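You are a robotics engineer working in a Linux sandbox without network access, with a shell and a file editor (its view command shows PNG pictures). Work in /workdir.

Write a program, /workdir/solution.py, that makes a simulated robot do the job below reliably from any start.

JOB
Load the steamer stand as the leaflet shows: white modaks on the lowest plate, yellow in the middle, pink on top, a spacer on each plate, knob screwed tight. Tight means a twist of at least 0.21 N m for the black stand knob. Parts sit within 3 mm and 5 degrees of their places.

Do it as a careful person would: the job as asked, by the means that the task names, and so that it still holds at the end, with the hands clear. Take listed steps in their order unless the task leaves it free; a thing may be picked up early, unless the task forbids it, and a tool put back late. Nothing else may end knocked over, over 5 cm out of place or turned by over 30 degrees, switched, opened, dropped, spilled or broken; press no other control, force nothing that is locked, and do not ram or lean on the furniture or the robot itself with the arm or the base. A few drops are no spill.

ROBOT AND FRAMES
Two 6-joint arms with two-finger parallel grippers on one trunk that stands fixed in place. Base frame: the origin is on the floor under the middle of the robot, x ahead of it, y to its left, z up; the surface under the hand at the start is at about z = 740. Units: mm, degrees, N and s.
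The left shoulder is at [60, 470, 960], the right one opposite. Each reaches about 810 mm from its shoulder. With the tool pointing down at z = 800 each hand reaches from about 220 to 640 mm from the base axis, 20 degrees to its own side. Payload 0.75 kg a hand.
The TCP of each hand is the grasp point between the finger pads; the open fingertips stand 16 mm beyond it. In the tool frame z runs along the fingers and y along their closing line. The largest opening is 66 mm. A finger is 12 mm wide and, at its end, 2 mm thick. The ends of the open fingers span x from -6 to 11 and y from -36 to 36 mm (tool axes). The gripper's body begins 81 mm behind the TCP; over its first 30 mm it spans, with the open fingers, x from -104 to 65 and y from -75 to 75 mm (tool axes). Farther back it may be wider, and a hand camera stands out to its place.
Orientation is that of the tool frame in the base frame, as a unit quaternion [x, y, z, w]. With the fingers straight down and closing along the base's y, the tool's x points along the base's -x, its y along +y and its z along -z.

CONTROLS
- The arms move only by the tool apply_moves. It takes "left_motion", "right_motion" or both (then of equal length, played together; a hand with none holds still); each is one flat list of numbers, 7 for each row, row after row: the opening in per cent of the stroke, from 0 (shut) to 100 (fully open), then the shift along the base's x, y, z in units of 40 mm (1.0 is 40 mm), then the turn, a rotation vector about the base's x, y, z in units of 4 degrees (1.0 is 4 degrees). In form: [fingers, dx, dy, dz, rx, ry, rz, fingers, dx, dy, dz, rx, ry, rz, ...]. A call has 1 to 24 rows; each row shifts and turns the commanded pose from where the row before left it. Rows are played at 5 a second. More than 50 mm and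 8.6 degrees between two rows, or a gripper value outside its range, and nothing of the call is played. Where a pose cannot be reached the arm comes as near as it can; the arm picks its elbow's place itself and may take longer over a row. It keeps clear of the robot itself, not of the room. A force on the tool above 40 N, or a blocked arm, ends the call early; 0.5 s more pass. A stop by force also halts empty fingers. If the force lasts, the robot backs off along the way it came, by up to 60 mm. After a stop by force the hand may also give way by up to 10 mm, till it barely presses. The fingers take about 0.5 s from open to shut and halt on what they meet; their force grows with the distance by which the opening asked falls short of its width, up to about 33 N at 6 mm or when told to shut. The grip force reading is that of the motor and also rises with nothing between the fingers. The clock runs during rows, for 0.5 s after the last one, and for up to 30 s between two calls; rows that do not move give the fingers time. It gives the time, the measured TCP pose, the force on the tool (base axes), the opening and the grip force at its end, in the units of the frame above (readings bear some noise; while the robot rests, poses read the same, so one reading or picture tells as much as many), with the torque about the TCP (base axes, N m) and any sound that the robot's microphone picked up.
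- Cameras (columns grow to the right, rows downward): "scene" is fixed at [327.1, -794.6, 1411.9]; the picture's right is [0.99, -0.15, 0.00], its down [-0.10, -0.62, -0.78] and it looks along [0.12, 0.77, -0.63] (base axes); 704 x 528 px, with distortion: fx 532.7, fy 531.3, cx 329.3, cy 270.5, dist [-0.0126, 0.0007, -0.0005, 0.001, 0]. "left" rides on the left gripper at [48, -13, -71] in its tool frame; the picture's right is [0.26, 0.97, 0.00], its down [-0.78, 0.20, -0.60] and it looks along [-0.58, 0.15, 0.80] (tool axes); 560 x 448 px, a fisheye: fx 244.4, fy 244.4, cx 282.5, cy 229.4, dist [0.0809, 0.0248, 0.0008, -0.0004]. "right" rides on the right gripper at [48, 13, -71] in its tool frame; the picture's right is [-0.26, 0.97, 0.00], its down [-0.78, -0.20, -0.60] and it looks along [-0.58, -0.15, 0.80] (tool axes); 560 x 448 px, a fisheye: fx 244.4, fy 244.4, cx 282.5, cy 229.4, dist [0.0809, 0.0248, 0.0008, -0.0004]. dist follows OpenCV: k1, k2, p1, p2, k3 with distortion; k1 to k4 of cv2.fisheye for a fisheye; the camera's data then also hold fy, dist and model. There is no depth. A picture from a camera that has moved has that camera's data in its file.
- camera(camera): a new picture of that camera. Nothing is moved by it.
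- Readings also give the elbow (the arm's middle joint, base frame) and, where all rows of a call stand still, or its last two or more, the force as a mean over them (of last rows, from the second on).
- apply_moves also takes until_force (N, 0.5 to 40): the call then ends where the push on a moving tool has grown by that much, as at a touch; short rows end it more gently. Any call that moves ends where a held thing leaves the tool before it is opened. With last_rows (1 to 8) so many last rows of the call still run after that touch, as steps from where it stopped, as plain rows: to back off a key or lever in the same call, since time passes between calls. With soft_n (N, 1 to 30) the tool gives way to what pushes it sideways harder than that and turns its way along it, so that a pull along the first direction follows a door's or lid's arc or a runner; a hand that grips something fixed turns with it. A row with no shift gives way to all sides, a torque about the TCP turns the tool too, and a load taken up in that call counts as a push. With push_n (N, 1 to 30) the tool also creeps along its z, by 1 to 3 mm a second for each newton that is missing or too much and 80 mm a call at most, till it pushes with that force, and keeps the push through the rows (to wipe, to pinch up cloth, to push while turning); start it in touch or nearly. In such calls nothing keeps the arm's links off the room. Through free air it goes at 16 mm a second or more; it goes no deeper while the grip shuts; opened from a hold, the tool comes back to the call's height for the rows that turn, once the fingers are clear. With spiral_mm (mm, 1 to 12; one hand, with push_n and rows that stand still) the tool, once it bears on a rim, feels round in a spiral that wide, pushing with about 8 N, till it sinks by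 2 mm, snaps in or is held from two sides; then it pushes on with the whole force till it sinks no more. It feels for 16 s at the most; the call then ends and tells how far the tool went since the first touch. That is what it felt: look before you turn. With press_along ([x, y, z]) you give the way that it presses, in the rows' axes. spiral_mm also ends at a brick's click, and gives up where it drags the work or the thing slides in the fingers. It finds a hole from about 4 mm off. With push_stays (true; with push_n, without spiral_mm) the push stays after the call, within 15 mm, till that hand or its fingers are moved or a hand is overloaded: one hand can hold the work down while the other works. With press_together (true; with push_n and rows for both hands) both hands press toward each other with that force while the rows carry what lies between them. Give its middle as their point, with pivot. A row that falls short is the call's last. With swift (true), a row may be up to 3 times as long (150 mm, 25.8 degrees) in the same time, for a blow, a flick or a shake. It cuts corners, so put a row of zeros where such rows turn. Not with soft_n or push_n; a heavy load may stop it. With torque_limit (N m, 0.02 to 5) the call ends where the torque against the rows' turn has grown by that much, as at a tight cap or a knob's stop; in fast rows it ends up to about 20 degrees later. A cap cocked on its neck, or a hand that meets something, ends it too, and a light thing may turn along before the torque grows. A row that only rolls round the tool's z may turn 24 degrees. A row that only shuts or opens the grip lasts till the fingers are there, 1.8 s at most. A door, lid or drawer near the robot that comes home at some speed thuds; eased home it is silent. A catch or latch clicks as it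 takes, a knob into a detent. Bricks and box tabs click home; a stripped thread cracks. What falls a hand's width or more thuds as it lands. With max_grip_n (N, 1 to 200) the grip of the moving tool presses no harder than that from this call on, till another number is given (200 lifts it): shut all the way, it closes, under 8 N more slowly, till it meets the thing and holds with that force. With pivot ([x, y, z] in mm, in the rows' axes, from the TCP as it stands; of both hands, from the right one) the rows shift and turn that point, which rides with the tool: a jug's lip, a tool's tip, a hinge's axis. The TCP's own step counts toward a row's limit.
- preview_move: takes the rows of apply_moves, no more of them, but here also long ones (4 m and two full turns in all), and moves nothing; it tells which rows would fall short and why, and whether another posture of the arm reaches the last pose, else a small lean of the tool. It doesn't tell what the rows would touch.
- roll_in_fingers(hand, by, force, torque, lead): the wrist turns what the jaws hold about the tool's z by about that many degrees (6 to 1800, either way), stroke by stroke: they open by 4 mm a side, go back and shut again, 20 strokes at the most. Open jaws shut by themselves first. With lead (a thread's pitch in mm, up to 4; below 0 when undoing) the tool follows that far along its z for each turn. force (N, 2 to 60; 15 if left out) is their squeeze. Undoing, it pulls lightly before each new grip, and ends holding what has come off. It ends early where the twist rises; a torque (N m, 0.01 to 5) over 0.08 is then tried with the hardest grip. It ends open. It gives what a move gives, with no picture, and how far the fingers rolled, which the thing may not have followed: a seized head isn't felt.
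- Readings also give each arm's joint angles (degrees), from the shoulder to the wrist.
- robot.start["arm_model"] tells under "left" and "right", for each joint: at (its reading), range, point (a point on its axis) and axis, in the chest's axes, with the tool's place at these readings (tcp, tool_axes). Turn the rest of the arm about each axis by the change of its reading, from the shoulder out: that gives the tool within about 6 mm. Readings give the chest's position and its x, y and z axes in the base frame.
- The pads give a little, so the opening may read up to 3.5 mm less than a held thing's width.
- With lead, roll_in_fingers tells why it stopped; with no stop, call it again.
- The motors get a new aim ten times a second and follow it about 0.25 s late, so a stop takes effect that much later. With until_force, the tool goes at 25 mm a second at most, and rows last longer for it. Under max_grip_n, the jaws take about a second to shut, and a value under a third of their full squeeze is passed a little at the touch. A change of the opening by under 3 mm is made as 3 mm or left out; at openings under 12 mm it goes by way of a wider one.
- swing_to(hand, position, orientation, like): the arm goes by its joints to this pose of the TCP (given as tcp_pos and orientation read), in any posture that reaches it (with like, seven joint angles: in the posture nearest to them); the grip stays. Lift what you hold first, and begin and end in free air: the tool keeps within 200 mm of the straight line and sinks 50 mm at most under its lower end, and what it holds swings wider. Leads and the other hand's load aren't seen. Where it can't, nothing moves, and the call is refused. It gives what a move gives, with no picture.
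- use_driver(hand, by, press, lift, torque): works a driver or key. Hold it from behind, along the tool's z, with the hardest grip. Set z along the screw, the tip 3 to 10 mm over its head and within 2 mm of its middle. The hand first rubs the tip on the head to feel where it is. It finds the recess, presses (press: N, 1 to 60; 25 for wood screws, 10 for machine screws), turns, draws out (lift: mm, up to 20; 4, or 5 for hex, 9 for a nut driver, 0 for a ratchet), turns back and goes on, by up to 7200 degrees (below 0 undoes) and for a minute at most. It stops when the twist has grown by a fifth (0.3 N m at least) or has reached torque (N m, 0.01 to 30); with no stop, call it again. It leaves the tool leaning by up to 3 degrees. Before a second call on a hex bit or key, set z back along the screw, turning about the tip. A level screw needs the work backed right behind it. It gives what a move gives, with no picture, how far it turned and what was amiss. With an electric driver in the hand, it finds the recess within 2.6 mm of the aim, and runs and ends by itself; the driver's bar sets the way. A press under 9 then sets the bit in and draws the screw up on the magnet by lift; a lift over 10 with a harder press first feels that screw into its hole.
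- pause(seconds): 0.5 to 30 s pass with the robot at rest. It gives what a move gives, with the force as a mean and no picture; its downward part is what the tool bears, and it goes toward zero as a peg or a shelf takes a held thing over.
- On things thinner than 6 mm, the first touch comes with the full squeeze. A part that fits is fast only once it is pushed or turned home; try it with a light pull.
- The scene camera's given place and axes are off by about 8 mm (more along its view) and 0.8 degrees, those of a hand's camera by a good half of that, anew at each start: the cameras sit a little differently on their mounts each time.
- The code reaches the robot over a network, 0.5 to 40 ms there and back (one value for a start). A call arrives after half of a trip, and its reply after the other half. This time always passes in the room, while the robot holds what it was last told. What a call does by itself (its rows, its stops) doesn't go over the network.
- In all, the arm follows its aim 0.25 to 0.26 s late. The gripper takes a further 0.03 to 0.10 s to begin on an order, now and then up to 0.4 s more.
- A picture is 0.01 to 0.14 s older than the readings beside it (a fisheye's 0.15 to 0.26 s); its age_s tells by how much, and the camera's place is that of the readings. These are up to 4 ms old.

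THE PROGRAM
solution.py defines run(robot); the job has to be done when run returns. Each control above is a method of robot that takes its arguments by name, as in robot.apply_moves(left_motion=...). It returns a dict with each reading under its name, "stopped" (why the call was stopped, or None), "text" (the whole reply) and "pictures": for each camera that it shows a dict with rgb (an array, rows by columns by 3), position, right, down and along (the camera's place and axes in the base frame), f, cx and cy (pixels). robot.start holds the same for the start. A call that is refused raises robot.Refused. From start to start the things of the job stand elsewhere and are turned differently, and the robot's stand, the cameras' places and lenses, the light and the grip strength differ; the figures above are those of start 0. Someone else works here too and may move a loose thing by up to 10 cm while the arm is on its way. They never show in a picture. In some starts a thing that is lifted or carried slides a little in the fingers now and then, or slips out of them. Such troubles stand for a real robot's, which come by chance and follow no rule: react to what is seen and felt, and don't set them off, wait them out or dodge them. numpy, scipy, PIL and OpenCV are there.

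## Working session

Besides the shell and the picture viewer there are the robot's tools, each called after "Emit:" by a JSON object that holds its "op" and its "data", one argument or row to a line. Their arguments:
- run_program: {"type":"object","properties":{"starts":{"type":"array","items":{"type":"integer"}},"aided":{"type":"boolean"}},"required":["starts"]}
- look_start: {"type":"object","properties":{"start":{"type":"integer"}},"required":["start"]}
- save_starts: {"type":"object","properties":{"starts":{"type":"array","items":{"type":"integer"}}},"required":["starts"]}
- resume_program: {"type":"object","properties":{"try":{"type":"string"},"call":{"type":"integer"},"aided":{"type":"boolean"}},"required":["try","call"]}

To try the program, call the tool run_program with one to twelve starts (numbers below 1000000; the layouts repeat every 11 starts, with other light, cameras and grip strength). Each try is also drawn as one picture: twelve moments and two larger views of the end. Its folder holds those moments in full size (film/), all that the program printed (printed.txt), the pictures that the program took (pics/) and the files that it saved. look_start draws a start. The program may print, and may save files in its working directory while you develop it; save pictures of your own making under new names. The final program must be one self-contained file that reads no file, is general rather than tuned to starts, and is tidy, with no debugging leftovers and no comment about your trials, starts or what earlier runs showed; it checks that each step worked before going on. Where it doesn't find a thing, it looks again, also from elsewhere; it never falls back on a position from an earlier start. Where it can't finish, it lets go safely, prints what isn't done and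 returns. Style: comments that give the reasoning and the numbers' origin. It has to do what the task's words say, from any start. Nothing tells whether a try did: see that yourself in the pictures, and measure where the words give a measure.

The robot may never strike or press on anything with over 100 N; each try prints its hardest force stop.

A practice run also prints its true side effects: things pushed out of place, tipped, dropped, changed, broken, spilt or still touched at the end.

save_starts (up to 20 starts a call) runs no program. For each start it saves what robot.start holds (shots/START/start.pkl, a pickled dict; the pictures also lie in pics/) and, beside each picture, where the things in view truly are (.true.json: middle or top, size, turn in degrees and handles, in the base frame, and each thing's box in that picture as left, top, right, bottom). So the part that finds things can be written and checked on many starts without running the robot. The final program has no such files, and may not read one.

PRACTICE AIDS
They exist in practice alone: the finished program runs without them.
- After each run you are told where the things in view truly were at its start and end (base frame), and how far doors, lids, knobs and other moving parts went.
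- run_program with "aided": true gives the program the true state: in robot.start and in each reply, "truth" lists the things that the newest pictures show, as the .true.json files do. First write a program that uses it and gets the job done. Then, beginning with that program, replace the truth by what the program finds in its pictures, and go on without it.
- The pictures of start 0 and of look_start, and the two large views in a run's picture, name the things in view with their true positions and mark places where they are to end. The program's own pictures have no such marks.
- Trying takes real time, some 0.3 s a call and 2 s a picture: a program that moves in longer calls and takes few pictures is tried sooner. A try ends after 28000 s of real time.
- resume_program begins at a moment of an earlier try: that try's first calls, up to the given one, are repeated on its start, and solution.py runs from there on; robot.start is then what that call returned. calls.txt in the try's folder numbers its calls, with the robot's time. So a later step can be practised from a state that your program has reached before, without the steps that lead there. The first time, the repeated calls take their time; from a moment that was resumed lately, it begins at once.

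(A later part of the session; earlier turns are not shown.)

View /workdir/v/a.png

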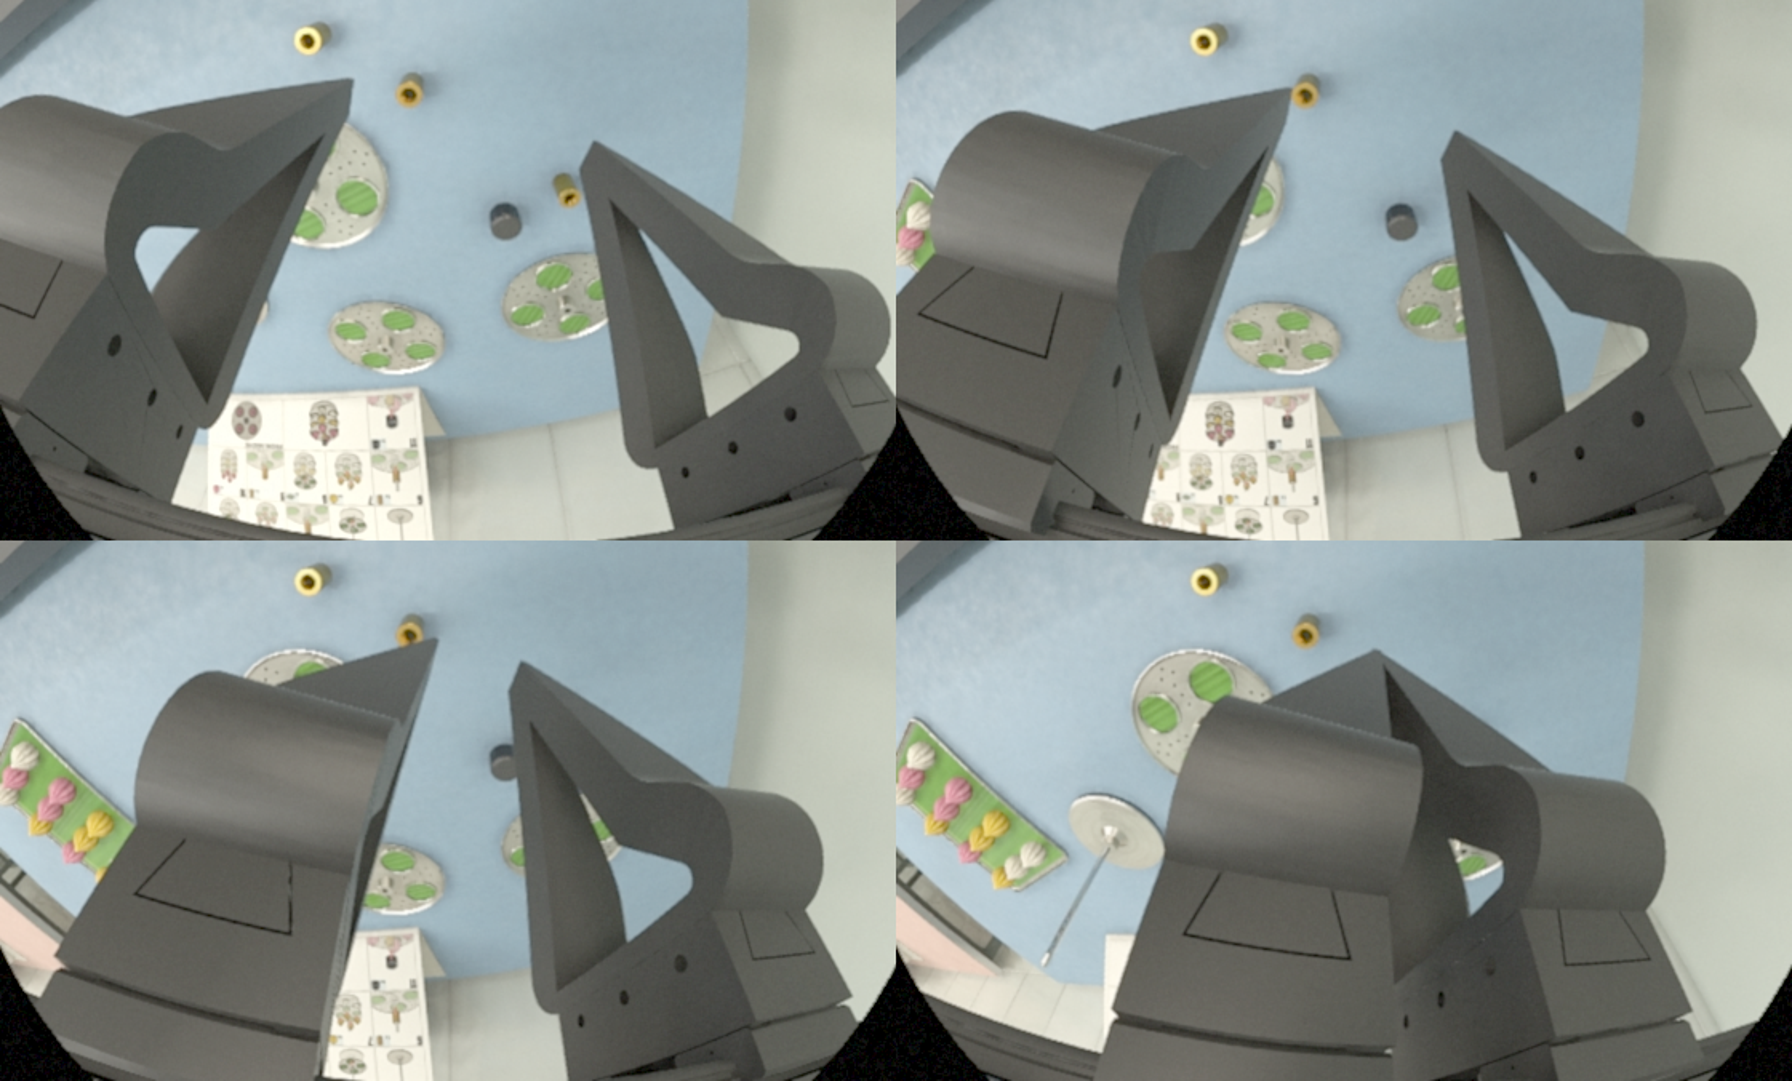

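```bash
cd /workdir; ls -la . dev runs; cat dev/kin.py; cat dev/xlib.py; cat dev/arm0.py; cat dev/jlib.py
```

```text
.:
total 44
drwxr-xr-x  8 agent agent 4096 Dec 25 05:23 .
drwxr-xr-x 22 root  root  4096 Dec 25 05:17 ..
drwxr-xr-x  2 agent agent 4096 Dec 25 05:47 dev
drwxr-xr-x  2 agent agent 4096 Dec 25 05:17 pics
drwxr-xr-x 10 agent agent 4096 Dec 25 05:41 runs
drwxr-xr-x 13 agent agent 4096 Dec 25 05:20 shots
-rw-r--r--  1 agent agent 9863 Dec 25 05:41 solution.py
drwxr-xr-x  3 agent agent 4096 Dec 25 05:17 start0
drwxr-xr-x  2 agent agent 4096 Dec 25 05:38 v

dev:
total 1468
drwxr-xr-x 2 agent agent   4096 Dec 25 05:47 .
drwxr-xr-x 8 agent agent   4096 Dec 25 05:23 ..
-rw-r--r-- 1 agent agent   2080 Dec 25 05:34 arm0.py
-rw-r--r-- 1 agent agent   1461 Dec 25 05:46 cal1.py
-rw-r--r-- 1 agent agent  15404 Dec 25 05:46 cal1.txt
-rw-r--r-- 1 agent agent   2545 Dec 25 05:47 cal2.py
-rw-r--r-- 1 agent agent 669951 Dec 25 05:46 cal6.pkl
-rw-r--r-- 1 agent agent 743994 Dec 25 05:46 cal8.pkl
-rw-r--r-- 1 agent agent   2788 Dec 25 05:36 cam.py
-rw-r--r-- 1 agent agent   1618 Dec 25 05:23 e1.py
-rw-r--r-- 1 agent agent   1708 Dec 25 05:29 e2.py
-rw-r--r-- 1 agent agent    770 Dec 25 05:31 e3.py
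-rw-r--r-- 1 agent agent   2391 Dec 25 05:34 e4.py
-rw-r--r-- 1 agent agent   3117 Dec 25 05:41 e5.py
-rw-r--r-- 1 agent agent   2849 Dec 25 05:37 geo1.py
-rw-r--r-- 1 agent agent   1027 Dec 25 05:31 jlib.py
-rw-r--r-- 1 agent agent   2652 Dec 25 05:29 kin.py
-rw-r--r-- 1 agent agent    943 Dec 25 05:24 mont.py
-rw-r--r-- 1 agent agent   3753 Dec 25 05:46 plate0.py
-rw-r--r-- 1 agent agent   2014 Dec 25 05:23 xlib.py

runs:
total 40
drwxr-xr-x 10 agent agent 4096 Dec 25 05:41 .
drwxr-xr-x  8 agent agent 4096 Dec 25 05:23 ..
drwxr-xr-x  3 agent agent 4096 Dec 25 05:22 002_start6
drwxr-xr-x  4 agent agent 4096 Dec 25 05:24 003_start0
drwxr-xr-x  4 agent agent 4096 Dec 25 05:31 004_start0
drwxr-xr-x  4 agent agent 4096 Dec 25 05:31 004_start6
drwxr-xr-x  4 agent agent 4096 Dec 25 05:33 005_start0
drwxr-xr-x  4 agent agent 4096 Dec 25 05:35 006_start0
drwxr-xr-x  4 agent agent 4096 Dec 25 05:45 007_start6
drwxr-xr-x  4 agent agent 4096 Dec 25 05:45 007_start8
import numpy as np
from scipy.spatial.transform import Rotation as Rot
D = np.pi / 180
SH = {'left': np.array([60., 470, 960]), 'right': np.array([60., -470, 960])}
SG = {'left': np.array([-1, 1, 1, -1, 1, -1.]), 'right': np.ones(6)}
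UP = np.array([59.55, 0, 300.]); FORE = 300.; HAND = 199.8
TOOL = np.array([[0, 0, 1], [0, 1, 0], [-1, 0, 0.]])
def rx(a): c, s = np.cos(a * D), np.sin(a * D); return np.array([[1, 0, 0], [0, c, -s], [0, s, c]])
def ry(a): c, s = np.cos(a * D), np.sin(a * D); return np.array([[c, 0, s], [0, 1, 0], [-s, 0, c]])
def rz(a): c, s = np.cos(a * D), np.sin(a * D); return np.array([[c, -s, 0], [s, c, 0], [0, 0, 1]])
def fk(h, q, full=False):
    """q in unmirrored convention"""
    R1 = rz(q[0]); R2 = R1 @ ry(q[1]); e = SH[h] + R2 @ UP
    R3 = R2 @ ry(q[2] - 90); w = e + R3[:, 0] * FORE
    R4 = R3 @ rx(q[3]); R5 = R4 @ ry(q[4]); R6 = R5 @ rx(q[5])
    p = w + R6[:, 0] * HAND
    if full:
        return p, R6 @ TOOL, [SH[h], SH[h], e, w, w, w], [R1[:, 2], R1[:, 1], R1[:, 1], R3[:, 0], R4[:, 1], R5[:, 0]]
    return p, R6 @ TOOL
def ik(h, p, R, near=None):
    w = p - R[:, 2] * HAND - SH[h]
    q1 = np.arctan2(w[1], w[0]) / D; r = np.hypot(w[0], w[1]); d = np.linalg.norm(w); a = np.linalg.norm(UP); o = np.arctan2(UP[0], UP[2]) / D
    c = (d * d - a * a - FORE ** 2) / (2 * a * FORE)
    if c > 1: return None
    bend = np.arccos(c) / D
    q3 = bend + o
    q2 = np.arctan2(r, w[2]) / D - np.arctan2(FORE * np.sin(bend * D), a + FORE * c) / D - o
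    M = (rz(q1) @ ry(q2 + q3 - 90)).T @ R @ TOOL.T
    q5 = np.arccos(np.clip(M[0, 0], -1, 1)) / D
    q4 = np.arctan2(M[1, 0], -M[2, 0]) / D; q6 = np.arctan2(M[0, 1], M[0, 2]) / D
    A = np.array([q1, q2, q3, q4, q5, q6]); B = np.array([q1, q2, q3, (q4 + 360) % 360 - 180, -q5, (q6 + 360) % 360 - 180])
    if near is None: return A if abs(A[3]) <= 90 else B
    return A if np.abs(A - near).sum() < np.abs(B - near).sum() else B
def jac(h, q):
    p, R, P, A = fk(h, q, True)
    return np.array([np.r_[np.cross(a, p - o) * D, a] for o, a in zip(P, A)]).T
def qread(h, rep):
    q0 = np.array(rep[h + '_joint angles'])[[0, 1, 3, 4, 5, 6]] * SG[h]
    p = np.array(rep[h + '_tcp_pos']); R = Rot.from_quat(rep[h + '_orientation']).as_matrix(); e = np.array(rep[h + '_elbow'])
    pp, RR, P, A = fk(h, q0, True); J = jac(h, q0)
    Je = np.zeros((3, 6))
    for k in range(2): Je[:, k] = np.cross(A[k], P[2] - P[k]) * D
    r = np.r_[(p - pp) / .1, Rot.from_matrix(R @ RR.T).as_rotvec(degrees=True) / .05, (e - P[2]) / .1, np.zeros(6)]
    M = np.vstack([J[:3] / .1, J[3:] / .05, Je / .1, np.eye(6) / .035])
    return q0 + np.linalg.lstsq(M, r, rcond=None)[0]
import numpy as np, pickle, json, time
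from scipy.spatial.transform import Rotation as Rot
np.set_printoptions(precision=2, suppress=True, linewidth=160)

def tool_R(yaw, tilt=0.0):
    """fingers down, leaning by tilt so that they point toward heading yaw"""
    return (Rot.from_euler('z', yaw, degrees=True) * Rot.from_euler('y', 180 - tilt, degrees=True)).as_matrix()

class X:
    def __init__(s, robot):
        s.r = robot; s.last = robot.start; s.grip = {'left': 100, 'right': 100}; s.log = []
        s.n = 0
    def pose(s, h):
        return np.array(s.last[h + '_tcp_pos'], float), Rot.from_quat(s.last[h + '_orientation']).as_matrix()
    def note(s, tag, rep):
        s.last = rep if 'left_tcp_pos' in rep else s.last
        s.log.append((tag, rep)); return rep
    def rel(s, h, d=(0,0,0), rv=(0,0,0), step=30, hold=0, **kw):
        d = np.array(d, float); rv = np.array(rv, float)
        n = max(1, int(np.ceil(max(np.linalg.norm(d) / step, np.linalg.norm(rv) / 7.5))))
        rows = [[s.grip[h], *(d / n / 40), *(rv / n / 4)]] * n + [[s.grip[h], 0, 0, 0, 0, 0, 0]] * hold
        for i in range(0, len(rows), 24):
            t = time.time()
            rep = s.r.apply_moves(**{h + '_motion': [float(v) for r in rows[i:i + 24] for v in r]}, **kw)
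            s.note('move', rep)
            if rep['stopped']: print('  stopped', rep['stopped']); break
        return rep
    def goto(s, h, p, R, **kw):
        p0, R0 = s.pose(h)
        rep = s.rel(h, np.array(p) - p0, Rot.from_matrix(R @ R0.T).as_rotvec(degrees=True), **kw)
        p1, R1 = s.pose(h)
        print('goto', h, np.array(p, float), 'err', p1 - p, Rot.from_matrix(R1 @ R.T).as_rotvec(degrees=True), 'F', rep[h + '_contact_force'], 'clock', rep['clock'])
        return rep
    def cam(s, c, tag='cam'):
        rep = s.r.camera(camera=c); s.log.append((tag, dict(rep, _state={k: v for k, v in s.last.items() if k not in ('pictures', 'text')}))); return rep
    def save(s):
        pickle.dump(s.log, open('log.pkl', 'wb'))
class A0:
    """experimental arm driver with absolute commanded pose"""
    def __init__(s, robot, h, log):
        s.r = robot; s.h = h; s.g = 100; s.log = log; s.last = robot.start
        s.p = np.array(robot.start[h + '_tcp_pos']) + [0, 0, 8]; s.R = Rot.from_quat(robot.start[h + '_orientation']).as_matrix()
    def swing(s, p, R):
        s.last = s.r.swing_to(hand=s.h, position=[float(v) for v in p], orientation=[float(v) for v in Rot.from_matrix(R).as_quat()])
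        s.p, s.R = np.array(p, float), R; return s.last
    def to(s, p=None, R=None, step=25, hold=0, **kw):
        p = s.p if p is None else np.array(p, float); R = s.R if R is None else R
        d = p - s.p; rv = Rot.from_matrix(R @ s.R.T).as_rotvec(degrees=True)
        n = max(1, int(np.ceil(max(np.linalg.norm(d) / step, np.linalg.norm(rv) / 7.5))))
        rows = [[s.g, *(d / n / 40), *(rv / n / 4)]] * n + [[s.g, 0, 0, 0, 0, 0, 0]] * hold
        for i in range(0, len(rows), 24):
            s.last = s.r.apply_moves(**{s.h + '_motion': [float(v) for r in rows[i:i + 24] for v in r]}, **kw)
            if s.last['stopped']: print('  stopped', s.last['stopped']); break
        s.p, s.R = p, R
        s.log.append(('move', s.h, p, R, {k: v for k, v in s.last.items() if k != 'text'}))
        return s.last
    def fine(s, p, R=None, n=2):
        R = s.R if R is None else R
        s.to(np.array(p) + [0, 0, 3], R)
        for i in range(n):
            e = np.array(p) - s.last[s.h + '_tcp_pos']
            if np.linalg.norm(e) < 1.5: break
            s.to(s.p + e * 1.2)
    def show(s, tag=''):
        l = s.last; h = s.h
        print(tag, h, 'cmd', s.p, 'pos', l[h + '_tcp_pos'], 'F', l[h + '_contact_force'], 'open', l[h + '_opening'], l[h + '_gripper_force'], [(k, v) for k, v in l.items() if not k.startswith(('left', 'right', 'chest')) and k not in ('text', 'truth', 'pictures', 'clock', 'stopped')])
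    def cam(s, c=None, tag=''):
        rep = s.r.camera(camera=c or s.h); s.log.append(('cam', c or s.h, tag, rep, {k: v for k, v in s.last.items() if k != 'text'})); return rep
class J:
    def __init__(s, robot, h):
        s.r = robot; s.h = h; s.rec = []; s.g = 100
    def swing(s, p, R):
        rep = s.r.swing_to(hand=s.h, position=[float(v) for v in p], orientation=[float(v) for v in Rot.from_matrix(R).as_quat()])
        s.p, s.R = np.array(p, float), R; s.q = ik(s.h, s.p, R, qread(s.h, rep)); s.add(rep, 'swing'); return rep
    def add(s, rep, tag):
        s.last = rep; s.rec.append((tag, s.q.copy(), {k: v for k, v in rep.items() if k not in ('text', 'pictures', 'truth')}))
    def toq(s, q, n=1, hold=0, tag='q'):
        rows = []
        q0 = s.q
        for i in range(n):
            p, R = fk(s.h, q0 + (q - q0) * (i + 1) / n)
            rows += [s.g, *((p - s.p) / 40), *(Rot.from_matrix(R @ s.R.T).as_rotvec(degrees=True) / 4)]; s.p, s.R = p, R
        rows += [s.g, 0, 0, 0, 0, 0, 0] * hold
        s.q = q.copy()
        rep = s.r.apply_moves(**{s.h + '_motion': [float(v) for v in rows]}); s.add(rep, tag)
        if rep['stopped']: print(rep['stopped'])
        return rep
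```

```bash
cd /workdir; cat dev/cam.py; cat dev/plate0.py; cat dev/cal2.py; cat dev/mont.py; cat solution.py | tail -80
```

```text
import numpy as np, cv2, json
from scipy.spatial.transform import Rotation as Rot
class Cam:
    def __init__(s, pic):
        s.rgb = pic['rgb']; s.f = np.array([pic['f'], pic.get('fy', pic['f'])]); s.c = np.array([pic['cx'], pic['cy']])
        s.k = np.array(pic['dist']); s.fish = pic['model'] == 'fisheye'
        s.R = Rot.from_matrix(np.column_stack([pic['right'], pic['down'], pic['along']])).as_matrix(); s.p = np.array(pic['position'], float)
    def pix(s, X):
        X = np.asarray(X, float)
        if s.fish:
            r = np.hypot(X[..., 0], X[..., 1]) + 1e-9; t = np.arctan2(r, X[..., 2]); t2 = t * t
            d = t * (1 + t2 * (s.k[0] + t2 * (s.k[1] + t2 * (s.k[2] + t2 * s.k[3]))))
            return X[..., :2] * (d / r)[..., None] * s.f + s.c
        x = X[..., 0] / X[..., 2]; y = X[..., 1] / X[..., 2]; r2 = x * x + y * y; k = s.k
        g = 1 + r2 * (k[0] + r2 * (k[1] + r2 * k[4]))
        return np.stack([x * g + 2 * k[2] * x * y + k[3] * (r2 + 2 * x * x), y * g + k[2] * (r2 + 2 * y * y) + 2 * k[3] * x * y], -1) * s.f + s.c
    def proj(s, X): return s.pix((np.asarray(X, float) - s.p) @ s.R)
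    def ray0(s, uv):
        m = (np.asarray(uv, float) - s.c) / s.f
        if s.fish:
            d = np.linalg.norm(m, axis=-1) + 1e-12; t = d.copy()
            for _ in range(8):
                t2 = t * t; k = s.k
                t = t - (t * (1 + t2 * (k[0] + t2 * (k[1] + t2 * (k[2] + t2 * k[3])))) - d) / (1 + t2 * (3 * k[0] + t2 * (5 * k[1] + t2 * (7 * k[2] + 9 * t2 * k[3]))))
            return np.concatenate([m * (np.sin(t) / d)[..., None], np.cos(t)[..., None]], -1)
        x = m.copy()
        for _ in range(6): x = x + m - (s.pix(np.concatenate([x, np.ones_like(x[..., :1])], -1)) - s.c) / s.f
        v = np.concatenate([x, np.ones_like(x[..., :1])], -1); return v / np.linalg.norm(v, axis=-1, keepdims=True)
    def ray(s, uv): return s.ray0(uv) @ s.R.T
    def onz(s, uv, z):
        d = s.ray(uv); return s.p + d * ((z - s.p[2]) / d[..., 2])[..., None]
def load(png):
    d = json.load(open(png[:-4] + '.json')); d['rgb'] = cv2.imread(png)[..., ::-1].copy(); return Cam(d)
def circle(r, z, c=(0, 0), n=72):
    a = np.arange(n) * 2 * np.pi / n; return np.column_stack([c[0] + r * np.cos(a), c[1] + r * np.sin(a), np.full(n, z)])
def zoom(rgb, box, k):
    x0, y0, x1, y1 = box
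    return cv2.resize(np.ascontiguousarray(rgb[y0:y1, x0:x1]), None, fx=k, fy=k, interpolation=cv2.INTER_CUBIC)
def dots(im, uv, box, k, col=(255, 0, 0), r=1):
    for u, v in np.reshape(uv, (-1, 2)):
        if np.isfinite(u) and abs(u) < 5000 and abs(v) < 5000: cv2.circle(im, (int(round(((u - box[0] + .5) * k - .5) * 16)), int(round(((v - box[1] + .5) * k - .5) * 16))), int(r * 16), col, -1, cv2.LINE_AA, 4)
def save(f, im): cv2.imwrite(f, im[..., ::-1])
import sys; sys.path.insert(0,'/workdir/dev')
from cam import *
from scipy.ndimage import map_coordinates
from scipy.optimize import least_squares
CUPS=np.array([[50,0],[0,50],[-50,0],[0,-50.]])
DOTS=np.array([[r*np.cos(a),r*np.sin(a),0] for k in range(4) for r,da in ((28,0),(40,0),(52,0),(72,0),(64,.12),(64,-.12)) for a in [np.pi/4+k*np.pi/2+da]])
def samp(img,uv): return map_coordinates(img,[uv[...,1],uv[...,0]],order=1,mode='constant')
def green(c):
    x=cv2.GaussianBlur(c.rgb.astype(np.float32),(0,0),.8)
    return (x[...,1]-x[...,2]*.65-x[...,0]*.35)/(x[...,1]+20)
def coarse(c,xy,z,rad=60):
    G=(green(c)>.2).astype(np.float32)
    best=None
    for dz in (-40,-20,0,20,40):
      xs=np.arange(-rad-80,rad+81,3.); P=np.stack(list(np.meshgrid(xs+xy[0],xs+xy[1]))+[np.full((len(xs),len(xs)),z+dz)],-1)
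      uv=c.proj(P).astype(np.float32); im=cv2.remap(G,uv[...,0],uv[...,1],cv2.INTER_LINEAR)
      t=np.arange(-78,79,3.); X,Y=np.meshgrid(t,t)
      for yaw in range(0,90,6):
        T=-.6*(np.hypot(X,Y)<80)
        for k in range(4):
            a=np.radians(yaw+90*k); T[np.hypot(X-50*np.cos(a),Y-50*np.sin(a))<22]=1
        m=cv2.matchTemplate(im,T.astype(np.float32),cv2.TM_CCORR); j,i=np.unravel_index(m.argmax(),m.shape)
        if best is None or m[j,i]>best[0]: best=(m[j,i],np.array([xs[i]+78+xy[0],xs[j]+78+xy[1],z+dz]),yaw)
    return best
def fit(c,p,R,geo=(21.9,0.5),verbose=False):
    g=green(c); gray=c.rgb.astype(np.float32).mean(2)
    a=np.arange(36)*np.pi/18; U=np.column_stack([np.cos(a),np.sin(a),0*a])
    C=np.repeat(np.column_stack([CUPS,np.full(4,geo[1])]),36,0); U=np.tile(U,(4,1)); E=C+U*geo[0]
    dog=cv2.GaussianBlur(gray,(0,0),2.2)-cv2.GaussianBlur(gray,(0,0),.9); dog/=cv2.GaussianBlur(gray,(0,0),3)+10
    R0=R.copy()
    for it,w in enumerate((10,6,4,3,2,2,2)):
        uv=c.proj(E@R.T+p); tang=c.proj((E+np.cross([0,0,1],U))@R.T+p)-uv; n=np.column_stack([tang[:,1],-tang[:,0]]); n/=np.linalg.norm(n,axis=1)[:,None]
        n*=np.sign(((c.proj((E+U)@R.T+p)-uv)*n).sum(1))[:,None]
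        s=np.arange(-w-2,w+2.1,.5); prof=samp(g,uv[:,None]+n[:,None]*s[None,:,None]); d=prof[:,:-4]-prof[:,4:]
        k=np.clip(d.argmax(1),1,d.shape[1]-2); i=np.arange(len(k)); off=s[k+2]+.25*(d[i,k-1]-d[i,k+1])/np.minimum(d[i,k-1]-2*d[i,k]+d[i,k+1],-1e-6)
        hit=uv+n*off[:,None]; ok=(d[i,k]>.07)&(samp(g,hit-2*n)>.2)&(samp(gray,hit+2.5*n)>60)&(np.abs(off)<w)
        dm=np.zeros(24,bool); duv=np.zeros((24,2))
        if it>=3:
            pu=c.proj(DOTS@R.T+p)
            for m,(u,v) in enumerate(np.round(pu).astype(int)):
                if not(4<u<dog.shape[1]-5 and 4<v<dog.shape[0]-5): continue
                W=dog[v-2:v+3,u-2:u+3]; jj,ii=np.unravel_index(W.argmax(),W.shape); x,y=u+ii-2,v+jj-2
                if dog[y,x]>.025 and dog[y,x]>=dog[y-1:y+2,x-1:x+2].max() and gray[y-3:y+4,x-3:x+4].min()>.25*gray[y-3:y+4,x-3:x+4].max():
                    duv[m]=x+.5*(dog[y,x-1]-dog[y,x+1])/(dog[y,x-1]-2*dog[y,x]+dog[y,x+1]), y+.5*(dog[y-1,x]-dog[y+1,x])/(dog[y-1,x]-2*dog[y,x]+dog[y+1,x]); dm[m]=True
        we=1/.6 if dm.sum()<10 else 1/3.
        def res(x):
            Rn=Rot.from_rotvec(x[:3]).as_matrix()@R; pn=p+x[3:]
            return np.r_[((c.proj(E[ok]@Rn.T+pn)-hit[ok])*n[ok]).sum(1)*we,(c.proj(DOTS[dm]@Rn.T+pn)-duv[dm]).ravel()/.2,Rn[:2,2]/.15]
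        if ok.sum()<20: return None
        r=least_squares(res,np.zeros(6),loss='cauchy' if it else 'soft_l1',x_scale=[.01]*3+[1]*3,f_scale=1.5)
        R=Rot.from_rotvec(r.x[:3]).as_matrix()@R; p=p+r.x[3:]
    e=np.linalg.norm(c.proj(DOTS[dm]@R.T+p)-duv[dm],axis=1)
    return dict(p=p,R=R,ne=ok.sum(),nd=(e<.6).sum(),rms=np.sqrt(np.mean(e[e<.6]**2)) if (e<.6).any() else 9,dots=DOTS[dm][e<.6],duv=duv[dm][e<.6],hit=hit[ok],E=E[ok],n=n[ok])
from plate0 import *
import pickle, kin
from kin import *
np.set_printoptions(precision=2, suppress=True, linewidth=200)
def levers(h,q):
    p,R,P,A=fk(h,q,True); e,w=P[2],P[3]
    # masses (kg) at points: upper arm, forearm, hand
    pts=[(P[0]+(e-P[0])*.65,.8,1),(e+(w-e)*.45,.65,2),(w+(p-w)*.4+R[:,0]*-15,.75,5)]
    t=np.zeros(6)
    for c,m,last in pts:
        for k in range(last+1): t[k]+=np.cross((c-P[k])/1000,[0,0,-9.81*m])@A[k]
    return t
for s in (8,6):
    pl,out=pickle.load(open(f'cal{s}.pkl','rb'))
    for h in ('left','right'):
        data=[]
        for hh,tag,q,tcp,pic,fits in out:
            if hh!=h or not fits: continue
            c=Cam(dict(pic,rgb=None)); p,R=fk(h,q)
            for k,f in fits.items():
                if f['nd']<15: continue
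                data.append((q,k,R.T@(c.p-p),R.T@c.R,c.R.T@(f['p']-c.p),c.R.T@f['R'],levers(h,q)))
        cp=np.mean([d[2] for d in data],0); cR=Rot.from_matrix([d[3] for d in data]).mean().as_matrix()
        print('==',s,h,len(data),cp,np.std([d[2] for d in data],0),Rot.from_matrix(cR).as_rotvec(degrees=True))
        for name,use in (('offsets+mount',[1,1,0,0,0,0]),('+flex',[1,1,1,0,0,0]),('+flex+base',[1,1,1,1,0,0]),('+flex+gain',[1,1,1,0,1,0]),('+flex+len',[1,1,1,0,0,1]),('all',[1,1,1,1,1,1])):
            sig=np.r_[[5.*use[0]]*6,np.array([5,5,5,1,1,1])*use[1],np.array([0,.3,.3,1,1,0])*use[2],np.array([5,5,5,1,1,0])*use[3],[.01*use[4]]*6,[3*use[5]]*3,[.3]*9]
            def res(u,full=False):
                x=u*sig; r=[]
                for q,k,_,_,pp,pR,tau in data:
                    p,R,P,A=fk(h,q+x[:6]+x[12:18]*tau+x[24:30]*(q-[0,30,80,0,50,0]),True)
                    p=p+x[30]*(P[2]-P[0])/306+x[31]*(P[3]-P[2])/300+x[32]*R[:,2]
                    B=Rot.from_rotvec(x[21:24],degrees=True).as_matrix(); p=SH[h]+B@(p-SH[h])+x[18:21]; R=B@R
                    Rc=R@Rot.from_rotvec(x[9:12],degrees=True).as_matrix()@cR; pc=p+R@(cp+x[6:9])
                    X=x[33+3*k:36+3*k]+pl[k]
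                    r.append(np.r_[(pc+Rc@pp-[X[0],X[1],742])/.5,Rot.from_matrix(Rc@pR@rz(X[2]+45).T).as_rotvec(degrees=True)/.15])
                return np.array(r) if full else np.r_[np.ravel(r),u]
            r=least_squares(res,np.zeros(len(sig)),max_nfev=8); x=r.x*sig; E=res(r.x,True)
            print('%-14s'%name,'rms',np.sqrt((E**2).mean(0))*([.5]*3+[.15]*3),'off',x[:6],'mount',x[6:12])
            if use[2]: print('       flex',x[12:18],'base',x[18:24] if use[3] else '','gain',x[24:30]*100 if use[4] else '','len',x[30:33] if use[5] else '')
import sys
from PIL import Image, ImageDraw
def mont(files, out, cols=2, scale=1.0, crop=None):
    ims=[]
    for f in files:
        im=Image.open(f).convert('RGB')
        if crop: im=im.crop(crop)
        im=im.resize((int(im.width*scale),int(im.height*scale)),Image.BICUBIC)
        ImageDraw.Draw(im).text((3,3),f.split('/')[-1],fill=(255,255,0))
        ims.append(im)
    w=max(i.width for i in ims); h=max(i.height for i in ims)
    rows=(len(ims)+cols-1)//cols
    M=Image.new('RGB',(w*cols,h*rows))
    for k,im in enumerate(ims): M.paste(im,(k%cols*w,k//cols*h))
    M.save(out)
if __name__=='__main__':
    import argparse
    a=argparse.ArgumentParser(); a.add_argument('out'); a.add_argument('files',nargs='+'); a.add_argument('-c',type=int,default=2); a.add_argument('-s',type=float,default=1); a.add_argument('-r',default=None)
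    a=a.parse_args(); mont(a.files,a.out,a.c,a.s,tuple(map(int,a.r.split(','))) if a.r else None)
        print('goto', h, np.array(p, float), 'err', p1 - p, Rot.from_matrix(R1 @ R.T).as_rotvec(degrees=True), 'F', rep[h + '_contact_force'], 'clock', rep['clock'])
        return rep
    def cam(s, c, tag='cam'):
        rep = s.r.camera(camera=c); s.log.append((tag, dict(rep, _state={k: v for k, v in s.last.items() if k not in ('pictures', 'text')}))); return rep
    def save(s):
        pickle.dump(s.log, open('log.pkl', 'wb'))
class A0:
    """experimental arm driver with absolute commanded pose"""
    def __init__(s, robot, h, log):
        s.r = robot; s.h = h; s.g = 100; s.log = log; s.last = robot.start
        s.p = np.array(robot.start[h + '_tcp_pos']) + [0, 0, 8]; s.R = Rot.from_quat(robot.start[h + '_orientation']).as_matrix()
    def swing(s, p, R):
        s.last = s.r.swing_to(hand=s.h, position=[float(v) for v in p], orientation=[float(v) for v in Rot.from_matrix(R).as_quat()])
        s.p, s.R = np.array(p, float), R; return s.last
    def to(s, p=None, R=None, step=25, hold=0, **kw):
        p = s.p if p is None else np.array(p, float); R = s.R if R is None else R
        d = p - s.p; rv = Rot.from_matrix(R @ s.R.T).as_rotvec(degrees=True)
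        n = max(1, int(np.ceil(max(np.linalg.norm(d) / step, np.linalg.norm(rv) / 7.5))))
        rows = [[s.g, *(d / n / 40), *(rv / n / 4)]] * n + [[s.g, 0, 0, 0, 0, 0, 0]] * hold
        for i in range(0, len(rows), 24):
            s.last = s.r.apply_moves(**{s.h + '_motion': [float(v) for r in rows[i:i + 24] for v in r]}, **kw)
            if s.last['stopped']: print('  stopped', s.last['stopped']); break
        s.p, s.R = p, R
        s.log.append(('move', s.h, p, R, {k: v for k, v in s.last.items() if k != 'text'}))
        return s.last
    def fine(s, p, R=None, n=2):
        R = s.R if R is None else R
        s.to(np.array(p) + [0, 0, 3], R)
        for i in range(n):
            e = np.array(p) - s.last[s.h + '_tcp_pos']
            if np.linalg.norm(e) < 1.5: break
            s.to(s.p + e * 1.2)
    def show(s, tag=''):
        l = s.last; h = s.h
        print(tag, h, 'cmd', s.p, 'pos', l[h + '_tcp_pos'], 'F', l[h + '_contact_force'], 'open', l[h + '_opening'], l[h + '_gripper_force'], [(k, v) for k, v in l.items() if not k.startswith(('left', 'right', 'chest')) and k not in ('text', 'truth', 'pictures', 'clock', 'stopped')])
    def cam(s, c=None, tag=''):
        rep = s.r.camera(camera=c or s.h); s.log.append(('cam', c or s.h, tag, rep, {k: v for k, v in s.last.items() if k != 'text'})); return rep
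def run(robot):
    log = []; A = {h: A0(robot, h, log) for h in ('left', 'right')}
    rng = np.random.default_rng(3)
    tr = robot.start['truth']; tr = tr if isinstance(tr, list) else sum(tr.values(), [])
    plates = [np.array(t['centre']) for t in tr if 'plate' in t['name']]
    print(plates)
    park = {'left': ((330, 400, 1020), tool_R(-15)), 'right': ((330, -400, 1020), tool_R(15))}
    for h in A: A[h].swing(*park[h])
    for h in A:
        a = A[h]; sg = 1 if h == 'left' else -1
        CAM = np.array([48, -13 * sg, -71.]); AL = np.array([-.58, .15 * sg, .8])
        poses = []
        while len(poses) < (30 if h == 'left' else 24):
            c = plates[rng.integers(len(plates))] if h == 'left' else min(plates, key=lambda p: p[1])
            base = np.degrees(np.arctan2(c[1] - SH[h][1], c[0] - 60))
            R = tool_R(base + rng.uniform(-35, 35), rng.uniform(-5, 45)) @ rz(rng.choice([0, 0, rng.uniform(-170, 170)]))
            look = R @ (AL + np.array([rng.uniform(.05, .45), 0, 0.1])); look /= np.linalg.norm(look)
            p = c - look * rng.uniform(150, 300) - R @ CAM
            q = ik(h, p, R)
            if q is None or q[2] < 35 or q[2] > 125 or abs(q[4]) < 12 or q[4] > 120 or q[1] > 62 or abs(q[5]) > 165 or look[2] > -.6: continue
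            if p[2] < 830 or p[0] < 300: continue
            st = np.array([t['centre'] for t in tr if 'foot' in t['name']][0])
            if np.linalg.norm(p[:2] - st[:2]) < 200 and p[2] < 970: continue
            poses.append((p, R, q))
        q = qread(h, a.last)
        while poses:
            k = int(np.argmin([np.abs(x[2] - q).sum() for x in poses])); p, R, q = poses.pop(k)
            a.to([a.p[0], a.p[1], max(a.p[2], 985)]) if a.p[2] < 900 and np.linalg.norm(a.p - p) > 150 else None
            try: a.swing(p, R)
            except robot.Refused as e: print('refused', e); continue
            a.to(hold=1); a.cam(tag='pose')
            if len(poses) % 8 == 0:
                for sgn in (np.array([1, 1, 1, 1, 1, 1]), np.array([-1, -1, -1, -1, -1, -1]), np.array([1, -1, 1, -1, 1, -1]), np.array([-1, 1, -1, 1, -1, 1])):
                    a.to(*fk(h, q + sgn * np.array([1.5, 2, 2, 5, 5, 5])), hold=1); a.to(p, R, step=8, hold=1); a.cam(tag='back')
        a.to([a.p[0], a.p[1], 990]); a.swing(*park[h])
    a = A['right']; st = np.array([t['centre'] for t in tr if 'foot' in t['name']][0]); yaw = np.degrees(np.arctan2(st[1] + 470, st[0] - 60))
    a.swing((st[0] - 60, st[1] - 40, 990), tool_R(yaw, 42)); a.to((st[0] - 40, st[1] - 25, 940)); a.fine((st[0], st[1], 905)); a.cam(tag='rod')
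    a.g = 0; a.to(hold=5); a.show('shut'); a.to(a.p + [0, 0, 60], step=10, hold=2); a.show('up'); a.cam(tag='up')
    d = np.array([-90, -0., 0]); 
    a.to(a.p + d, step=12, hold=2); a.show('over'); a.cam(tag='over'); a.to(a.p - [0, 0, 58], step=6, hold=2); a.show('down')
    a.g = 100; a.to(hold=4); a.to(a.p + [-40, -30, 60]); a.cam('scene')
    print(a.to((250, -400, 800), tool_R(20, 50))['text'] if 0 else robot.preview_move(right_motion=[100, -5, -6, -3, 0, 0, 0])['text'])
    pickle.dump(log, open('log.pkl', 'wb'))
```

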